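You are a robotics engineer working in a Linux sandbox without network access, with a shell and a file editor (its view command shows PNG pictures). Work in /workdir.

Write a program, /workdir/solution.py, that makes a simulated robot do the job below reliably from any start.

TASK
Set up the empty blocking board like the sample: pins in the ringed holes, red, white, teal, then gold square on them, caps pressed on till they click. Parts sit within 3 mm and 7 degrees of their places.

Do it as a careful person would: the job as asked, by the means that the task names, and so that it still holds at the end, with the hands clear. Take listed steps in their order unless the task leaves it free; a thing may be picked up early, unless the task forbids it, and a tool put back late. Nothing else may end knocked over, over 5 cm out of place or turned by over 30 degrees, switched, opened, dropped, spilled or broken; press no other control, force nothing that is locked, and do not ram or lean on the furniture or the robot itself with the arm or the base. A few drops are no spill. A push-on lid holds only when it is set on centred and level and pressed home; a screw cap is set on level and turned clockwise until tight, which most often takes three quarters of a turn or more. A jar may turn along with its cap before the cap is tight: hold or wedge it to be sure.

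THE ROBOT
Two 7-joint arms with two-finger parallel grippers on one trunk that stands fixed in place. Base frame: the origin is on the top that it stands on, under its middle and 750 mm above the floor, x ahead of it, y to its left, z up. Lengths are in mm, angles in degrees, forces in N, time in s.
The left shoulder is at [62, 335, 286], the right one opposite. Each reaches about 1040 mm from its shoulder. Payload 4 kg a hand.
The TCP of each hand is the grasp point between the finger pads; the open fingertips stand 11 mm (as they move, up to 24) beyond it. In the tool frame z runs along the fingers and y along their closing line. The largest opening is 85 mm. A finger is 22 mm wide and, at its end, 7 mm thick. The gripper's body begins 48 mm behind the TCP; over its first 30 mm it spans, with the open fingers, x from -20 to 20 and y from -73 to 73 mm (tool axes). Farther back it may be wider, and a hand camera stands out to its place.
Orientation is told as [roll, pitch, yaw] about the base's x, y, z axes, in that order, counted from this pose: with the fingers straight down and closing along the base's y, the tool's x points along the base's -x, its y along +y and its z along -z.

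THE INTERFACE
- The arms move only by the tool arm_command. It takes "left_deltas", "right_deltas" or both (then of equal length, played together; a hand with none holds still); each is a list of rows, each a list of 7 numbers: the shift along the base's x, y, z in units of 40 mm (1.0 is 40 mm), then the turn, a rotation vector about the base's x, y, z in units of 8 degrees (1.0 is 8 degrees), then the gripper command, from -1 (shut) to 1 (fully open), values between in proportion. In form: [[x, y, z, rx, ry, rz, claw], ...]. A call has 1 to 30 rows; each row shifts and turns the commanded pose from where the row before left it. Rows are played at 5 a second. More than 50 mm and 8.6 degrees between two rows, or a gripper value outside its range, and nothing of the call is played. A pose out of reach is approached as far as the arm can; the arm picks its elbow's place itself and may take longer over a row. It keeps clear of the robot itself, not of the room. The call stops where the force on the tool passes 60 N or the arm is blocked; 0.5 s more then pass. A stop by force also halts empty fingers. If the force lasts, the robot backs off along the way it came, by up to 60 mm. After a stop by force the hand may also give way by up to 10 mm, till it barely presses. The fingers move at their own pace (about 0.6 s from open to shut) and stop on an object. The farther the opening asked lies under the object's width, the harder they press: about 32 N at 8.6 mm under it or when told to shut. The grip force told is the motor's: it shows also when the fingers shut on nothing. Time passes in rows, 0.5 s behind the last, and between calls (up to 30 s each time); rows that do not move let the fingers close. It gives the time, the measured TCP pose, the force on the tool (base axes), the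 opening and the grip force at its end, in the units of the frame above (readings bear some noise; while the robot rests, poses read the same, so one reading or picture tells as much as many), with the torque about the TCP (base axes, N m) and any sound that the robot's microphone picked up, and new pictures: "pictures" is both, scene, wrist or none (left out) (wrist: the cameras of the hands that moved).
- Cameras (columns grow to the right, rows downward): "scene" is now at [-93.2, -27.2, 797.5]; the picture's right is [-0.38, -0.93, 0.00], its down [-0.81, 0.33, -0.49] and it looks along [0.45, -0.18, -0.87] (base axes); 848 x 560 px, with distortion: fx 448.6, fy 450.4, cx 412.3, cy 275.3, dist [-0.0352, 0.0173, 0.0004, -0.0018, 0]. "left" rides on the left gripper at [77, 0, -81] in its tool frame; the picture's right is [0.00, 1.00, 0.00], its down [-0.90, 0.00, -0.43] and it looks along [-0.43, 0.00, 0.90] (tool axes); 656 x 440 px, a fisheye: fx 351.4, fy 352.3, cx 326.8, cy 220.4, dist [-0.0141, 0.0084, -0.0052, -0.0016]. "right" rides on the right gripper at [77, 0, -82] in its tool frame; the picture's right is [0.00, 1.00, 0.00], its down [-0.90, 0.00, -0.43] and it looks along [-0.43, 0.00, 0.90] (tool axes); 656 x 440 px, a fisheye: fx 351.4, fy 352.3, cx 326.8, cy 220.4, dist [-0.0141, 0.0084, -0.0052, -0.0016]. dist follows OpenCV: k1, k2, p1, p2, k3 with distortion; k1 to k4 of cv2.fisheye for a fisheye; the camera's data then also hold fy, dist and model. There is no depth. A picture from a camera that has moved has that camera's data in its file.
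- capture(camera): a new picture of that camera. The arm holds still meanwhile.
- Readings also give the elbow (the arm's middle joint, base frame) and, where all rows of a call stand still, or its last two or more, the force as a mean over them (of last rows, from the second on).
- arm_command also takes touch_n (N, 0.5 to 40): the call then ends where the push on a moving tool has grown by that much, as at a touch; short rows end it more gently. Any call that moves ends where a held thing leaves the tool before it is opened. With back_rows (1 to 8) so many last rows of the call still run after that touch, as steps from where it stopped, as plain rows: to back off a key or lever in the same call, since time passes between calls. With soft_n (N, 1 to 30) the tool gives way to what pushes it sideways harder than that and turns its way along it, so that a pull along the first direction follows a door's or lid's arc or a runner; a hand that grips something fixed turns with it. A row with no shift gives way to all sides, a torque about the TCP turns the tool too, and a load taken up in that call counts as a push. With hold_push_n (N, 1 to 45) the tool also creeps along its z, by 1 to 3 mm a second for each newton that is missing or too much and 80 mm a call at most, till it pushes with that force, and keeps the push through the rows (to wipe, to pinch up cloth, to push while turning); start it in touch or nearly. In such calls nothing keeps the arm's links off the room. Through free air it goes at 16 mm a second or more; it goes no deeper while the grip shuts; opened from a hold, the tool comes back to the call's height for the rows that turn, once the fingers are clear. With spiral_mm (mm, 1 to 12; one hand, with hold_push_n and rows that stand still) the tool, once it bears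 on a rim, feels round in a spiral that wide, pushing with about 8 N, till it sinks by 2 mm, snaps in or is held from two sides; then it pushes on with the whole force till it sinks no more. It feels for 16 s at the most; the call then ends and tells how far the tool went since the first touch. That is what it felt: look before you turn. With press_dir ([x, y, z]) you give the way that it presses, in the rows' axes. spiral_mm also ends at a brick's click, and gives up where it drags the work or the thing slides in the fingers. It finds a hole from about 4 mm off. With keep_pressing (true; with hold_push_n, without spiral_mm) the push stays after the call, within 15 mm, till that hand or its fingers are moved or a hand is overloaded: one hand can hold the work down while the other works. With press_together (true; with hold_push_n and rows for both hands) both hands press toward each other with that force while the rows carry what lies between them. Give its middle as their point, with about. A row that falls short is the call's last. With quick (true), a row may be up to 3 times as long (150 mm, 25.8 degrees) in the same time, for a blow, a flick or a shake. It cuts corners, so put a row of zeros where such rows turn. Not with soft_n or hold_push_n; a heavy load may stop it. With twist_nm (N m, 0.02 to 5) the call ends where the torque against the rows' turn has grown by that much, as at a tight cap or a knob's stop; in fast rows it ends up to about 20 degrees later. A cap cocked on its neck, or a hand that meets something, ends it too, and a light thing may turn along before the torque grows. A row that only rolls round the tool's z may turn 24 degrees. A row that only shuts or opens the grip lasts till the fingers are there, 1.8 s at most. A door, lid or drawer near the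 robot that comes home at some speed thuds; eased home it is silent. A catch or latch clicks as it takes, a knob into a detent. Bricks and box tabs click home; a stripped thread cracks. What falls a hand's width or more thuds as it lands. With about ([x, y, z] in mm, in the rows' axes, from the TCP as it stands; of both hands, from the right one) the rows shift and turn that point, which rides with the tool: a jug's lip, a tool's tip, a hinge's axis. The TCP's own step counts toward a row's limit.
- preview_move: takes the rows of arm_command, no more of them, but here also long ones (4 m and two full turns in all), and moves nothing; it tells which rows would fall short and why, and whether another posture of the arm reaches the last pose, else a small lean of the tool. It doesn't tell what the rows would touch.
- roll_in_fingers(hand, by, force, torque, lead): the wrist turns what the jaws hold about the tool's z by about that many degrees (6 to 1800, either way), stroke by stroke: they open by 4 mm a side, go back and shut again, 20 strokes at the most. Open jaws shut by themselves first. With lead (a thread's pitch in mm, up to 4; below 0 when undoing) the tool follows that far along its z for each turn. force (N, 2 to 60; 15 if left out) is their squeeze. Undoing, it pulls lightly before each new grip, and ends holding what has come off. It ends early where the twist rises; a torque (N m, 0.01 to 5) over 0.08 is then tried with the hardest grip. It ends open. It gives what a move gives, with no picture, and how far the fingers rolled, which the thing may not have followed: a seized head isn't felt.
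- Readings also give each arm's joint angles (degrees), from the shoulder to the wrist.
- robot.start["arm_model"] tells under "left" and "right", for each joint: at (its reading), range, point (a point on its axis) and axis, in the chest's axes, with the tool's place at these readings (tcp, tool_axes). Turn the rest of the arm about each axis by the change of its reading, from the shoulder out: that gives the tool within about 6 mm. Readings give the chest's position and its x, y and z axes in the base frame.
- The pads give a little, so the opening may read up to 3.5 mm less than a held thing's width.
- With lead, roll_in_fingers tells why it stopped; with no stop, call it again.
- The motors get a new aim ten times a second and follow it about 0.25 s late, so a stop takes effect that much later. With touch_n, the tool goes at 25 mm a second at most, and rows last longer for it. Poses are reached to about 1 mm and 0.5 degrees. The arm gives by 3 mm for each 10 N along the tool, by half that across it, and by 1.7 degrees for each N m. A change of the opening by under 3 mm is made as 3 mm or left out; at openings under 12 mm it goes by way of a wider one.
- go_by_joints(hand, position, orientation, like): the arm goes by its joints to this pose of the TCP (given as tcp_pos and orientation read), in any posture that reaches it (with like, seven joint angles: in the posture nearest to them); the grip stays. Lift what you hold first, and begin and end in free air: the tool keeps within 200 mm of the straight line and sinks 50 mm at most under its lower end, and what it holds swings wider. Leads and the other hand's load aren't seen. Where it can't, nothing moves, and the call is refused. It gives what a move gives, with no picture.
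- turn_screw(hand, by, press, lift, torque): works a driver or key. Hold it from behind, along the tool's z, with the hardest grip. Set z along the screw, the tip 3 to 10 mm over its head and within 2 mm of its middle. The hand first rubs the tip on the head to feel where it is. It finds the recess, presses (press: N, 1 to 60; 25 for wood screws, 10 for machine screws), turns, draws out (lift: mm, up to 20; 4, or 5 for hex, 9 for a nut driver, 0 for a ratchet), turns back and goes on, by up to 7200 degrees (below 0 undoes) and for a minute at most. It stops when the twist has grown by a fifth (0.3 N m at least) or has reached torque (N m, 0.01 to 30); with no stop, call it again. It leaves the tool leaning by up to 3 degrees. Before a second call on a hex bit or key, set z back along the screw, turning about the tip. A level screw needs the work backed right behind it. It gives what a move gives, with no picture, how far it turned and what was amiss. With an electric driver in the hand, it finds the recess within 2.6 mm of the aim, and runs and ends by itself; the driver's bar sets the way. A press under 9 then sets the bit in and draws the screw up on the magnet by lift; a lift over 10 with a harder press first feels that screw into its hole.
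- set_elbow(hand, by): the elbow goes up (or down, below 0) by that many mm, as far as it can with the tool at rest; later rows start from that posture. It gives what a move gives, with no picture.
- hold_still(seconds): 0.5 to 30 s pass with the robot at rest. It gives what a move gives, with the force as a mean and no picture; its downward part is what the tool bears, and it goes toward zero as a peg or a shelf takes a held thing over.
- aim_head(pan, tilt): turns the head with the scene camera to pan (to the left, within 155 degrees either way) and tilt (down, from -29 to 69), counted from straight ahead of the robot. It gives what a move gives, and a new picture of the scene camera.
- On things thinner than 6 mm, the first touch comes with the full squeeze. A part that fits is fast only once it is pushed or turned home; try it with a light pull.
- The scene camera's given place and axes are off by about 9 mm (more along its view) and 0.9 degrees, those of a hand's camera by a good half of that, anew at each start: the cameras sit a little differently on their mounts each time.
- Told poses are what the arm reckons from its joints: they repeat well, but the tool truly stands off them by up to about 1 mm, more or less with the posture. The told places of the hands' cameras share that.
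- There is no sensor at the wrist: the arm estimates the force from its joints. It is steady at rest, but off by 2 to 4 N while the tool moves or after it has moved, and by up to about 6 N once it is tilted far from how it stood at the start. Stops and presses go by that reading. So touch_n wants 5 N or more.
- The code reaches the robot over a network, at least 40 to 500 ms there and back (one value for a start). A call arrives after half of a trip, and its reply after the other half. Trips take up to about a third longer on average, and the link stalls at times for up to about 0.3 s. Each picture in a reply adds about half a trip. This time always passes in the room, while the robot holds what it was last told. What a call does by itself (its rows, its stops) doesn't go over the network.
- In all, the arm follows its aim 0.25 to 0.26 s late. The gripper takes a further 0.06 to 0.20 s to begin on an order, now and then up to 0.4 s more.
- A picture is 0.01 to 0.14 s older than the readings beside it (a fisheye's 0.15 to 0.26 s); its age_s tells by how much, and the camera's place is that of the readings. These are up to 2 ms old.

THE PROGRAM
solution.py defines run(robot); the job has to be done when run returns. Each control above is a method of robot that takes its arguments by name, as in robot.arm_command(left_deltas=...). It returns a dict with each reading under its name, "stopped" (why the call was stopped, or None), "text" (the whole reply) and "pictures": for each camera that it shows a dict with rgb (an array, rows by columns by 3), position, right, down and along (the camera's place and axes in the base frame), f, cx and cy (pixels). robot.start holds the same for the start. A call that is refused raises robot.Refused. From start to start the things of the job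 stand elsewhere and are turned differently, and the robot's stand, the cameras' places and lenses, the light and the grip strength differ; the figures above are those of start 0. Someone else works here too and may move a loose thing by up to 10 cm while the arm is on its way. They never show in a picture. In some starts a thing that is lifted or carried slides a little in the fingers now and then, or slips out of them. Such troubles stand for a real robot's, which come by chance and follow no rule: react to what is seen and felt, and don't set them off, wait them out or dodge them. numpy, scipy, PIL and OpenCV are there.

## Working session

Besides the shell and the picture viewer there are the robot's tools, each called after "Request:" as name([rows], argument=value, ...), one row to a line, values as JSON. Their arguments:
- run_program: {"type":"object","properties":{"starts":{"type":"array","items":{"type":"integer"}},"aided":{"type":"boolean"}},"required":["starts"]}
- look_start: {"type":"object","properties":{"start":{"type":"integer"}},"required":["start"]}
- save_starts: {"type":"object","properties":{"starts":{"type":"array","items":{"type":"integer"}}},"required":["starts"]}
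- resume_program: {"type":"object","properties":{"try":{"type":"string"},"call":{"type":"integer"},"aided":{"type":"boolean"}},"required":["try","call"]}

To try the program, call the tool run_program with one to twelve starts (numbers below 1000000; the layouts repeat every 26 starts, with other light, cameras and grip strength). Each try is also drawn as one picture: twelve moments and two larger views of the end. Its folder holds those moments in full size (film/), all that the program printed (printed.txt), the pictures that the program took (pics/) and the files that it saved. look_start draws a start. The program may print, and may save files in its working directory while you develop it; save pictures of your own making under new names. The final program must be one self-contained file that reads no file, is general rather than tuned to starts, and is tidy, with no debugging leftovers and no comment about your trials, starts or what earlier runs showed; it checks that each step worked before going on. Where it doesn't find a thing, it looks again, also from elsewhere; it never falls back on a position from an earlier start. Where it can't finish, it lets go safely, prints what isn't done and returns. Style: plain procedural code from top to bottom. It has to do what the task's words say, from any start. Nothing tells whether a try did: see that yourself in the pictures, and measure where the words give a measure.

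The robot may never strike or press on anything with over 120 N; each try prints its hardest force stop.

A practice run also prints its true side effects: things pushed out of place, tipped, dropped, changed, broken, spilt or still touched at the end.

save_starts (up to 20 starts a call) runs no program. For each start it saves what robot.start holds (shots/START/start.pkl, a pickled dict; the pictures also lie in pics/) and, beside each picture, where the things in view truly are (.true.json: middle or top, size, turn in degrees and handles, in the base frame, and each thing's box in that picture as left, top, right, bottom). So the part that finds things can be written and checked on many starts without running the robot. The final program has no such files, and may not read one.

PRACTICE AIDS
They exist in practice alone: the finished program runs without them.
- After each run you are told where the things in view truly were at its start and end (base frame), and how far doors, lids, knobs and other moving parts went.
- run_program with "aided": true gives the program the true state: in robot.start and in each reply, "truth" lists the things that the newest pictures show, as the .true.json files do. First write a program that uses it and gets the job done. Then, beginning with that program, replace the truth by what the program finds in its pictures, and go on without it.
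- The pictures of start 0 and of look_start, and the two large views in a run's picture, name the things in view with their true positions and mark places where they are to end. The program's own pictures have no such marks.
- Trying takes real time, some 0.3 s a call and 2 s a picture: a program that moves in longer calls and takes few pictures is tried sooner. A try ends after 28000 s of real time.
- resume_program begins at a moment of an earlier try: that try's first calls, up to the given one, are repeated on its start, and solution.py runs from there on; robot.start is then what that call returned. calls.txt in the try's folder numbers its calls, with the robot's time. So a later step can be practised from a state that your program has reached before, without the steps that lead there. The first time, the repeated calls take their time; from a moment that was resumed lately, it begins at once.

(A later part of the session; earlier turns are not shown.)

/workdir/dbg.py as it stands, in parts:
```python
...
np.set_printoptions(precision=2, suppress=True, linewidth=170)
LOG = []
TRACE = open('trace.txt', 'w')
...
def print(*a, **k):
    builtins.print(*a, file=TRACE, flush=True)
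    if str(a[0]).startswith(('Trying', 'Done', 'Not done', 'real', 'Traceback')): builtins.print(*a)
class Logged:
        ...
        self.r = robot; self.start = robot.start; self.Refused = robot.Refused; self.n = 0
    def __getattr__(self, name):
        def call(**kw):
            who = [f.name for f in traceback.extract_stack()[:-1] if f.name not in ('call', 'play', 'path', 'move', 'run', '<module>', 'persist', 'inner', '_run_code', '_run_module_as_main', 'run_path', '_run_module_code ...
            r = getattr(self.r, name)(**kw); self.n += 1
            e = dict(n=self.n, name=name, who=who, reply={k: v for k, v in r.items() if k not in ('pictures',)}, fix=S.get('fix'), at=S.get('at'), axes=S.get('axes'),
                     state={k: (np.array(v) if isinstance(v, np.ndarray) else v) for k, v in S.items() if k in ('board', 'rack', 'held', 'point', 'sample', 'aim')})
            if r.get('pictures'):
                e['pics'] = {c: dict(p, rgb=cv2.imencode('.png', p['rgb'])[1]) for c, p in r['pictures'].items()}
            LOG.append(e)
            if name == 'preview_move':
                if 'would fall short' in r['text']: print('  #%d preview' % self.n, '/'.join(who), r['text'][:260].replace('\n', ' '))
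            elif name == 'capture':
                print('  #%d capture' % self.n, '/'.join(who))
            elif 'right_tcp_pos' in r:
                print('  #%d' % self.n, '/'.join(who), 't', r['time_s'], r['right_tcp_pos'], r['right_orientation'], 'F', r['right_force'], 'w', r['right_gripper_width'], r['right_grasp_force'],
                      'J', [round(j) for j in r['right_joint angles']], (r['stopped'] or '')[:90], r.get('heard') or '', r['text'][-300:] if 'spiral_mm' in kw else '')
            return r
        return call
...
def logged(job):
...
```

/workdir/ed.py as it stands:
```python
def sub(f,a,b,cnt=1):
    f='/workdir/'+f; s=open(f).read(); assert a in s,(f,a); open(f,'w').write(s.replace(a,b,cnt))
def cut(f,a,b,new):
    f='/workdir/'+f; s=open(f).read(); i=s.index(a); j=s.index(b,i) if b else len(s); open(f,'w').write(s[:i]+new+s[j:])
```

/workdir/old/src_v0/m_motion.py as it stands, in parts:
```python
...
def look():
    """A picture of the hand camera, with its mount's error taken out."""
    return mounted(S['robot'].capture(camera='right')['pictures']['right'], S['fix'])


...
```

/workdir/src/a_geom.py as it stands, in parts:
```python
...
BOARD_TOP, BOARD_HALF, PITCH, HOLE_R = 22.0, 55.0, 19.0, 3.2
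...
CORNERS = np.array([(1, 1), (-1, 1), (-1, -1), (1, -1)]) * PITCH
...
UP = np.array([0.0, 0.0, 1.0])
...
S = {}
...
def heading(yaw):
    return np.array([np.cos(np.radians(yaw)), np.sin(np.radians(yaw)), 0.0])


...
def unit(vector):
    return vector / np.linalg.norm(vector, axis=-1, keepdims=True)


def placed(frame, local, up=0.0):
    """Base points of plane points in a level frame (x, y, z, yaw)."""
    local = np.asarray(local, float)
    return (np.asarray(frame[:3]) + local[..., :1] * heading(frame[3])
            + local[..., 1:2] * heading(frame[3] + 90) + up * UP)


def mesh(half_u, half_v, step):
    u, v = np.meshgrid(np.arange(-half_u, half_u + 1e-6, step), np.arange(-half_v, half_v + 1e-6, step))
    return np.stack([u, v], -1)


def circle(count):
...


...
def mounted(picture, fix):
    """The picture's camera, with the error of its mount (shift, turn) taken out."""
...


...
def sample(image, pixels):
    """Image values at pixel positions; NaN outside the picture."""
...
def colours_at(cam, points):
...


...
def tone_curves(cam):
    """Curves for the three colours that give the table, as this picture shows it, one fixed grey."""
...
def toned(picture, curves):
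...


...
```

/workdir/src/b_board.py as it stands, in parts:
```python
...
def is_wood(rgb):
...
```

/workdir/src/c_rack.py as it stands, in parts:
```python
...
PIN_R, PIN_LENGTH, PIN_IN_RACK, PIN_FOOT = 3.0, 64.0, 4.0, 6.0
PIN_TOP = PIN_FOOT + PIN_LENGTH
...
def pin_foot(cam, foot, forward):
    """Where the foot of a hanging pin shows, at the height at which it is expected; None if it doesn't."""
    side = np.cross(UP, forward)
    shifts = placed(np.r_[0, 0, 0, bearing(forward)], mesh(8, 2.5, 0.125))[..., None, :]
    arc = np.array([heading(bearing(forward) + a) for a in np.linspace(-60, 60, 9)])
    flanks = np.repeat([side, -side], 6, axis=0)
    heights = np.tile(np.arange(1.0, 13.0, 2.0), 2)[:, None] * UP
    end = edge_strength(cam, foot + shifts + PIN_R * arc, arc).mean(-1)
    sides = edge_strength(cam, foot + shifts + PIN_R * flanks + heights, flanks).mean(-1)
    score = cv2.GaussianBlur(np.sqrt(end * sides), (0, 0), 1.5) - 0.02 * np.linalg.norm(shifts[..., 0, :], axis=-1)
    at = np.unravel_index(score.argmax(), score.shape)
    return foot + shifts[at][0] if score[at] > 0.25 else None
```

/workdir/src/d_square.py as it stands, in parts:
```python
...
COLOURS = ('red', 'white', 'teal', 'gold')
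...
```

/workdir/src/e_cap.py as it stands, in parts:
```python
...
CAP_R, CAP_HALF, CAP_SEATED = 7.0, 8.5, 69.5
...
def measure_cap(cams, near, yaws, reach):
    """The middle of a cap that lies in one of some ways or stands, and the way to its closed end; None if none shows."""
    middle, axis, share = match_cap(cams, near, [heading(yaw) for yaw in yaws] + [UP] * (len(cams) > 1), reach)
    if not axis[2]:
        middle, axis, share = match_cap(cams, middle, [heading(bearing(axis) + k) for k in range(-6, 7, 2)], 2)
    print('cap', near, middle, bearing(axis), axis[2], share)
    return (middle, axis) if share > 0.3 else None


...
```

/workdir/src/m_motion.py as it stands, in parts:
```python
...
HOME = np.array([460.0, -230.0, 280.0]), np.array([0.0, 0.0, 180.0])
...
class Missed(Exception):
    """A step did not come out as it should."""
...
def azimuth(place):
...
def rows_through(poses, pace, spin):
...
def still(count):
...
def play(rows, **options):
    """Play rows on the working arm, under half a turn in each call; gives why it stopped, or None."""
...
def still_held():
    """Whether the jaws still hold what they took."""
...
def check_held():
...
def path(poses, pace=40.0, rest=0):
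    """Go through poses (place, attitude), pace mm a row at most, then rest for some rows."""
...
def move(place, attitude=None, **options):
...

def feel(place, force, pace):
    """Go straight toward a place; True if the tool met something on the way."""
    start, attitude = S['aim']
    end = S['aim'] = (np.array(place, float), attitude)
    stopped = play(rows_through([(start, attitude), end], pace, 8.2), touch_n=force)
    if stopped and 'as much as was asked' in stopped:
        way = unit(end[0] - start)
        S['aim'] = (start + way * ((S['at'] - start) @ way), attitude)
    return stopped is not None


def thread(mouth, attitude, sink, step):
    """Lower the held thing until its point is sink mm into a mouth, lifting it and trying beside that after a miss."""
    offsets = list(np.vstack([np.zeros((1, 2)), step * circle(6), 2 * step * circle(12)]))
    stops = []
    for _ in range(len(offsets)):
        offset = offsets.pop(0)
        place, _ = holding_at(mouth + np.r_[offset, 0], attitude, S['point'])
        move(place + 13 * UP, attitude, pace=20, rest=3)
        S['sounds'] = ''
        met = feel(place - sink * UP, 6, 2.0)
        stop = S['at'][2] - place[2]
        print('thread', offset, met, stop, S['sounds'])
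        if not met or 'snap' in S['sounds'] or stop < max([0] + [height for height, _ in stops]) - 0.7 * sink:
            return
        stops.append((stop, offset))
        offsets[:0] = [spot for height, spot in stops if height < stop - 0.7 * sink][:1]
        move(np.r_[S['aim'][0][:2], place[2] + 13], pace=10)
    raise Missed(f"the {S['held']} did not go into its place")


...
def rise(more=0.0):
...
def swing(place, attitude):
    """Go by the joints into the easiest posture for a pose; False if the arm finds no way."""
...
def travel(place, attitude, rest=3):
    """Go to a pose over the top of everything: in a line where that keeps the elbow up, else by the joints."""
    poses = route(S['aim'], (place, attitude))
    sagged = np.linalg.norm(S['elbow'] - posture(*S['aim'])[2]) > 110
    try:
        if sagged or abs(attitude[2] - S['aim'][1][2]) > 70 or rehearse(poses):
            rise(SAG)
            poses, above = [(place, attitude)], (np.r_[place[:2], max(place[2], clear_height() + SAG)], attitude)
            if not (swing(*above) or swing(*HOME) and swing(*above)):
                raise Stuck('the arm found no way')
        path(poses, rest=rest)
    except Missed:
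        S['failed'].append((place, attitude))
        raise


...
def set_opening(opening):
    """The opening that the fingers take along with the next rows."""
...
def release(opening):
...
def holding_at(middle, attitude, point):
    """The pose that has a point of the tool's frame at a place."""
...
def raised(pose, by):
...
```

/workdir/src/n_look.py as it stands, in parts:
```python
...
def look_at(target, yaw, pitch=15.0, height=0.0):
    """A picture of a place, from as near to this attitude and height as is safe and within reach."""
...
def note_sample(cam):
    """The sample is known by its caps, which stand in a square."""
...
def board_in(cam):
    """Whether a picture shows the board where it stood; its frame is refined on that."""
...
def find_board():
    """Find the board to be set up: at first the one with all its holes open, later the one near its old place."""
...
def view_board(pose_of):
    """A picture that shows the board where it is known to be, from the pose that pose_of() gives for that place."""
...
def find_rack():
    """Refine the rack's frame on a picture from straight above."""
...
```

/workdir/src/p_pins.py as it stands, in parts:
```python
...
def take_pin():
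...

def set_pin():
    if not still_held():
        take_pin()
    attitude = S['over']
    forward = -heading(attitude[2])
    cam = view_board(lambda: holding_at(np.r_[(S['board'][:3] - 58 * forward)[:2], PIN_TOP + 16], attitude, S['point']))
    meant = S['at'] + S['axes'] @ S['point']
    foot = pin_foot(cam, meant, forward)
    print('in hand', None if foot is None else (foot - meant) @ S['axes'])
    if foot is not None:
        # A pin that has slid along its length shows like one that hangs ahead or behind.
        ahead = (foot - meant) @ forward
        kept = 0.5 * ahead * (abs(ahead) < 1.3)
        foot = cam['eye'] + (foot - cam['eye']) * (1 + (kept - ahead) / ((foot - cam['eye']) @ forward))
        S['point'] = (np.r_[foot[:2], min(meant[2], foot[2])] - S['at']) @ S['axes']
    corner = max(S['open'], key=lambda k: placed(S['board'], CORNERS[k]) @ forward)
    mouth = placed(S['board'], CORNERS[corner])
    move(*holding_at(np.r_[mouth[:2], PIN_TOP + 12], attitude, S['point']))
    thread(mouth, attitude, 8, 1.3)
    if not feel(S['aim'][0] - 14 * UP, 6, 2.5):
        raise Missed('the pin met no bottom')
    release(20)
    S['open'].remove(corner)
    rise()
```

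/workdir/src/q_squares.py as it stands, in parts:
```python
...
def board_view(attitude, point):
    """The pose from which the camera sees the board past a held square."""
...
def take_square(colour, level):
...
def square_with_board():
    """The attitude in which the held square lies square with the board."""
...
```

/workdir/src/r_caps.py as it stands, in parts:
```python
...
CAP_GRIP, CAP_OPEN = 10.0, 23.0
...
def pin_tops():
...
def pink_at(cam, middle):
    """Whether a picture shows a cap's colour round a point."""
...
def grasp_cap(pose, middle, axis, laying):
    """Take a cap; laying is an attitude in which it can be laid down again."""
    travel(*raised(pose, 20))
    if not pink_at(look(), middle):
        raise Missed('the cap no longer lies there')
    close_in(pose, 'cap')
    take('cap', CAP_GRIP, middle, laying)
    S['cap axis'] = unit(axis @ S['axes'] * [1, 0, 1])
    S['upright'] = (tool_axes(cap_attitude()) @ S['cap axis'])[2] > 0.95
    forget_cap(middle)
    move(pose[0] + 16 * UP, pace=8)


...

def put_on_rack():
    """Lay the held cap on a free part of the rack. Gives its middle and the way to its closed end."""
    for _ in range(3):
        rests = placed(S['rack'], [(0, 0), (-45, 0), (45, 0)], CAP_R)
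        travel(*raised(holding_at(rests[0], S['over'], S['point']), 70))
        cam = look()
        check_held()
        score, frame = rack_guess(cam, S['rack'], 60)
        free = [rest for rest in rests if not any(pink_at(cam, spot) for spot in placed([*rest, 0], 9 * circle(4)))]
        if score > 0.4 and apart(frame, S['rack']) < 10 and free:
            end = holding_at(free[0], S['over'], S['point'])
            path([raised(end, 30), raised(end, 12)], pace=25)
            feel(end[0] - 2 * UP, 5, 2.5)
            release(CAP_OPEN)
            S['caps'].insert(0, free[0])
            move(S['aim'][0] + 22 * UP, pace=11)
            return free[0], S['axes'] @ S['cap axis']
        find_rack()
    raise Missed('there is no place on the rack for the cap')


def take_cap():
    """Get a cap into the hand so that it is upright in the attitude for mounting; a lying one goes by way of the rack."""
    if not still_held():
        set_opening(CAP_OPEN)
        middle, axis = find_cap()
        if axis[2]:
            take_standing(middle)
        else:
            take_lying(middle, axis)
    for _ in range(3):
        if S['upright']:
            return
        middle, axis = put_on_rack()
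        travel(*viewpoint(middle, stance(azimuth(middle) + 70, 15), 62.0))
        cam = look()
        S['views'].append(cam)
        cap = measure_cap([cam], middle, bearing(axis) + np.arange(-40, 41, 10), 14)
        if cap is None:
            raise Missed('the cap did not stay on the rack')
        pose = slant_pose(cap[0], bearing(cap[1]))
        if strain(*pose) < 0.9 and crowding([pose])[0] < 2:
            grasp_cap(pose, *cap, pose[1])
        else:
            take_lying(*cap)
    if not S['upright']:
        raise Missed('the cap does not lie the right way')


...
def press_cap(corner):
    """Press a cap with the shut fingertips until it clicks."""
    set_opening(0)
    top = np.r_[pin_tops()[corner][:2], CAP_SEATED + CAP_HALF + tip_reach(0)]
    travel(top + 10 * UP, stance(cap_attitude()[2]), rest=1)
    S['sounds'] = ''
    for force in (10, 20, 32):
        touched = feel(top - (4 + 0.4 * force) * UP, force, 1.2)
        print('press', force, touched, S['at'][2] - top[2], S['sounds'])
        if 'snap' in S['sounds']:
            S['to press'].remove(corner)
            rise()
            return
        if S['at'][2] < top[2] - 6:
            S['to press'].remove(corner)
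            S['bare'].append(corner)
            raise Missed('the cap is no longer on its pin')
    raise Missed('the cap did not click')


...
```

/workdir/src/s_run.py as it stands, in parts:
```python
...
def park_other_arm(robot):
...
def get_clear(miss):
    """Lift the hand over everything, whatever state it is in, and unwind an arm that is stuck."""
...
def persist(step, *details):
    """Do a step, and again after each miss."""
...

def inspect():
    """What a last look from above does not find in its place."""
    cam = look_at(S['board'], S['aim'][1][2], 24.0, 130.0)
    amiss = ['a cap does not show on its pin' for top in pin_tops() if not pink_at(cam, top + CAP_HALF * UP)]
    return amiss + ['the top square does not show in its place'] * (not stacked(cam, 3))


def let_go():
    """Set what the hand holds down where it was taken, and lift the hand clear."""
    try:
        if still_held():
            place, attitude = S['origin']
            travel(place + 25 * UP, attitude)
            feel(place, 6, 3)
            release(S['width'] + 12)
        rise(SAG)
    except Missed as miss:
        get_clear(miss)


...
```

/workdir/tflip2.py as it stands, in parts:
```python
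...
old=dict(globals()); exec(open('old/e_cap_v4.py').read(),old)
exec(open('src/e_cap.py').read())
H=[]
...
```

View /tmp/a.png

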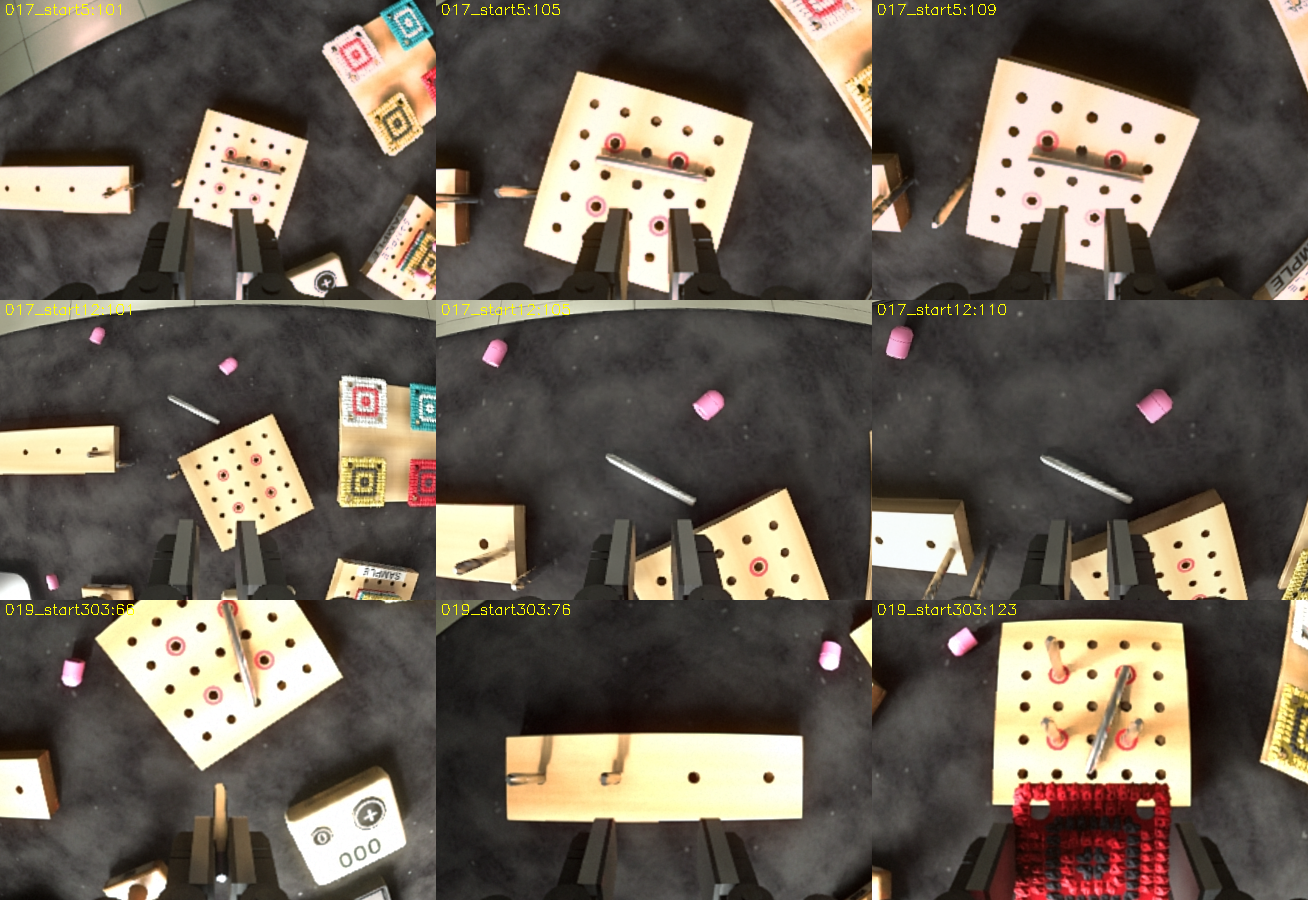

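```bash
cd /workdir; cat > /tmp/p.py <<'E'
from ed import *
f='src/m_motion.py'
cut(f,'def feel(','def thread(','''def push(place, force, pace):
    """Go straight toward a place; True if the push on the tool grew by that force on the way."""
    start, attitude = S['aim']
    end = S['aim'] = (np.array(place, float), attitude)
    stopped = play(rows_through([(start, attitude), end], pace, 8.2), touch_n=force)
    if stopped and 'as much as was asked' in stopped:
        way = unit(end[0] - start)
        S['aim'] = (start + way * ((S['at'] - start) @ way), attitude)
    return stopped is not None


def feel(place, force, pace):
    """Go straight toward a place; True if the tool met something. The force reading wavers, so a touch has to repeat."""
    stop = None
    for _ in range(5):
        if not push(place, force, pace):
            return False
        if stop is not None and np.linalg.norm(S['at'] - stop) < 1.5:
            break
        stop = S['at']
    return True


''')
f='src/r_caps.py'
sub(f,"touched = feel(top","touched = push(top")
sub(f,"[2] > 0.95","[2] > 0.99")
cut(f,'def put_on_rack(','def take_cap(','''def bare_wood(cam, middle):
    """Whether a picture shows nothing but wood round the place of a cap."""
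    wood = is_wood(colours_at(cam, placed([*middle, 0], mesh(13, 13, 2), -CAP_R)))
    return wood.mean() > 0.85 and not any(pink_at(cam, spot) for spot in placed([*middle, 0], 9 * circle(4)))


def put_on_rack():
    """Lay the held cap on a free part of the rack. Gives its middle and the way to its closed end."""
    for _ in range(3):
        rests = placed(S['rack'], [(0, 0), (-45, 0), (45, 0)], CAP_R)
        travel(*raised(holding_at(rests[0], S['over'], S['point']), 70))
        cam = look()
        check_held()
        for rest in rests:
            if bare_wood(cam, rest):
                end = holding_at(rest, S['over'], S['point'])
                path([raised(end, 45), raised(end, 24)], pace=25)
                feel(end[0] - 2 * UP, 5, 3.5)
                if S['at'][2] < end[0][2] + 11:
                    release(CAP_OPEN)
                    S['caps'].insert(0, rest)
                    move(S['aim'][0] + 22 * UP, pace=11)
                    return rest, S['axes'] @ S['cap axis']
                move(*raised(end, 45))
        find_rack()
    raise Missed('there is no place on the rack for the cap')


''')
sub(f,"        if cap is None:\n            raise Missed('the cap did not stay on the rack')","        if cap is None or cap[1][2]:\n            raise Missed('the cap does not lie on the rack as it was laid')")
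sub('src/e_cap.py'," + [UP] * (len(cams) > 1), reach)"," + [UP], reach)")
f='src/p_pins.py'
cut(f,'def set_pin(',None,'''def touch_board(attitude, corner):
    """Find by touch, on the flat of the board beside a corner's hole, how far the held pin hangs down."""
    place, _ = holding_at(placed(S['board'], 1.5 * CORNERS[corner]), attitude, S['point'])
    path([(place + (PIN_TOP + 16 - BOARD_TOP) * UP, attitude), (place + 24 * UP, attitude)], rest=1)
    if not feel(place - 22 * UP, 6, 4):
        raise Missed('the pin did not touch the board')
    S['point'] = S['point'] + (place[2] - S['at'][2]) * UP @ S['axes']
    move(S['aim'][0] + 13 * UP, pace=13)


def set_pin():
    if not still_held():
        take_pin()
    attitude = S['over']
    forward = -heading(attitude[2])
    cam = view_board(lambda: holding_at(np.r_[(S['board'][:3] - 58 * forward)[:2], PIN_TOP + 16], attitude, S['point']))
    at, axes = S['at'], S['axes']
    corner = max(S['open'], key=lambda k: placed(S['board'], CORNERS[k]) @ forward)
    touch_board(attitude, corner)
    foot = pin_foot(cam, at + axes @ S['point'], forward)
    print('in hand', S['point'], None if foot is None else (foot - at) @ axes - S['point'])
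    if foot is not None:
        S['point'] = (foot - at) @ axes
    mouth = placed(S['board'], CORNERS[corner])
    thread(mouth, attitude, 8, 1.3)
    met = feel(S['aim'][0] - 14 * UP, 6, 2.5)
    print('depth', (S['at'] + S['axes'] @ S['point'])[2] - PIN_FOOT)
    if not met or abs((S['at'] + S['axes'] @ S['point'])[2] - PIN_FOOT) > 4:
        raise Missed('the pin did not go to the bottom of its hole')
    release(20)
    S['open'].remove(corner)
    rise()
''')
sub('src/c_rack.py',"mesh(8, 2.5, 0.125)","mesh(2.5, 2.5, 0.125)")
sub('src/c_rack.py',"- 0.02 * np.linalg.norm","- 0.04 * np.linalg.norm")
f='src/s_run.py'
cut(f,'def inspect(','def let_go(','''def inspect():
    """Check in a last picture that the board stands in its place with a cap on every pin."""
    set_opening(85)
    cam = look_at(S['board'], S['aim'][1][2], 18.0, 160.0)
    if not board_in(cam):
        find_board()
        raise Missed('the board has moved')
    if not all(pink_at(cam, top) for top in pin_tops()):
        raise Missed('a cap does not show on its pin')


''')
cut(f,'    try:\n        swing(*HOME)',None,'''    steps += [('the last check', inspect)]
    try:
        swing(*HOME)
        while steps:
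            persist(*steps[0][1:])
            steps.pop(0)
        print('Done: the board is set up like the sample.')
    except Missed as miss:
        print(f"Not done: {', '.join(step[0] for step in steps)} ({miss}).")
        get_clear(miss)
        let_go()
''')
f='dbg.py'
sub(f,"r = getattr(self.r, name)(**kw); self.n += 1","r = self.inject(name, kw) or getattr(self.r, name)(**kw); self.n += 1")
sub(f,"    def __getattr__(","""        self.last = None; self.count = {}; self.wait = None
    def inject(self, name, kw):
        held = S.get('held')
        if held != self.last or held and S['origin'] is not self.origin:
            self.last, self.origin, self.wait = held, S.get('origin'), None
            if held:
                self.count[held] = self.count.get(held, 0) + 1
                self.wait = DROPS.get((held, self.count[held]))
        if self.wait is None or name not in ('arm_command', 'go_by_joints'): return
        if name == 'go_by_joints':
            if self.wait > 20: self.wait -= 20; return
            rows = [[*((np.array(kw['position']) - S['at']) / 40 / 20).tolist(), 0, 0, 0, S['claw']]] * 20
        else:
            rows = kw['right_deltas']
            if self.wait >= len(rows) or 'touch_n' in kw: self.wait = max(self.wait - len(rows), 0); return
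        k, self.wait = self.wait, None
        wide = min(1.0, (S['width'] + 9) / 42.5 - 1)
        more = [r[:6] + [wide] for r in (rows[k:] + [[0] * 7] * 3)[:3]]
        self.r.arm_command(right_deltas=rows[:k] + more + [[0] * 6 + [wide]] * 2)
        r = self.r.arm_command(right_deltas=[[0] * 6 + [S['claw']]] * 3)
        builtins.print('injected', held, self.count[held], r['right_tcp_pos'])
        return dict(r, stopped='the held thing left the tool')
    def __getattr__(""")
sub(f,"LOG = []","LOG = []; DROPS = {}")
E
PYTHONPATH=. python3 /tmp/p.py
cat > e6.py <<'E'
def views(name):
    get_clear(None)
    set_opening(60)
    lost = S['lost']
    look_at(np.r_[lost[:2], 0], azimuth(lost) + 180, 22.0, 220.0)
    ts = [t for t in LOG[-1]['reply']['truth'] if t['name'] == name and all(np.linalg.norm(np.array(t['centre']) - k) > 5 for k in KNOWN)]
    for t in ts[:1]:
        builtins.print('landed', name, (np.array(t['centre']) - lost)[:2].round().tolist(), t['centre'], 'tilt', t['tilt'])
        c = np.array(t['centre'], float)
        look_at(c, azimuth(lost) + 180, 26.0); look_at(c, azimuth(lost) + 180, 0.0); look_at(c, azimuth(lost) + 100, 0.0)
    if not ts: builtins.print('not seen', name)
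KNOWN = []
def note():
    KNOWN.extend(np.array(t['centre'], float) for e in LOG for t in e['reply'].get('truth') or [] if t['centre'][2] < 62)
def job(robot):
    S.update({'robot': robot, 'fix': np.zeros(6), 'tones': None, 'claw': 1.0, 'attitude': np.zeros(3), 'sounds': '',
              'held': None, 'lost': None, 'failed': [], 'views': [], 'overviews': [],
              'board': None, 'rack': None, 'sample': None, 'squares': {}, 'caps': [],
              'slots': [0, 1, 2, 3], 'open': [0, 1, 2, 3], 'bare': [0, 1, 2, 3], 'to press': []})
    scene = robot.start['pictures']['scene']
    note_sample(mounted(toned(scene, tone_curves(mounted(scene, S['fix']))), S['fix']))
    park_other_arm(robot); swing(*HOME); persist(calibrate)
    rng = np.random.default_rng(int(abs(scene['f']) * 1000))
    pins = rng.random() < 0.55
    for k in range(1, 5):
        if pins: DROPS['pin', k] = int(rng.integers(3, 26))
        else: DROPS['square', k] = int(rng.integers(2, 40))
    for k in range(4):
        try:
            note(); set_pin()
        except Missed as m:
            if not S['held'] and S['lost'] is not None: views('blocking pin')
            else: builtins.print('missed', m); get_clear(m)
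    for k in range(4 * (not pins)):
        try:
            note(); take_square(COLOURS[k], 0); note(); view_board(lambda: board_view(square_with_board(), S['point']))
            move(*holding_at(np.r_[S['board'][:2], PIN_TOP + 18], square_with_board(), S['point'])); play(still(20)); play(still(20))
        except Missed as m:
            if not S['held'] and S['lost'] is not None: views('granny square')
            else: builtins.print('missed', m); get_clear(m)
run = logged(job)
E
./mk.sh e6.py; python3 -c "import solution"; rm -f trace.txt
```

```text
(no output)
```

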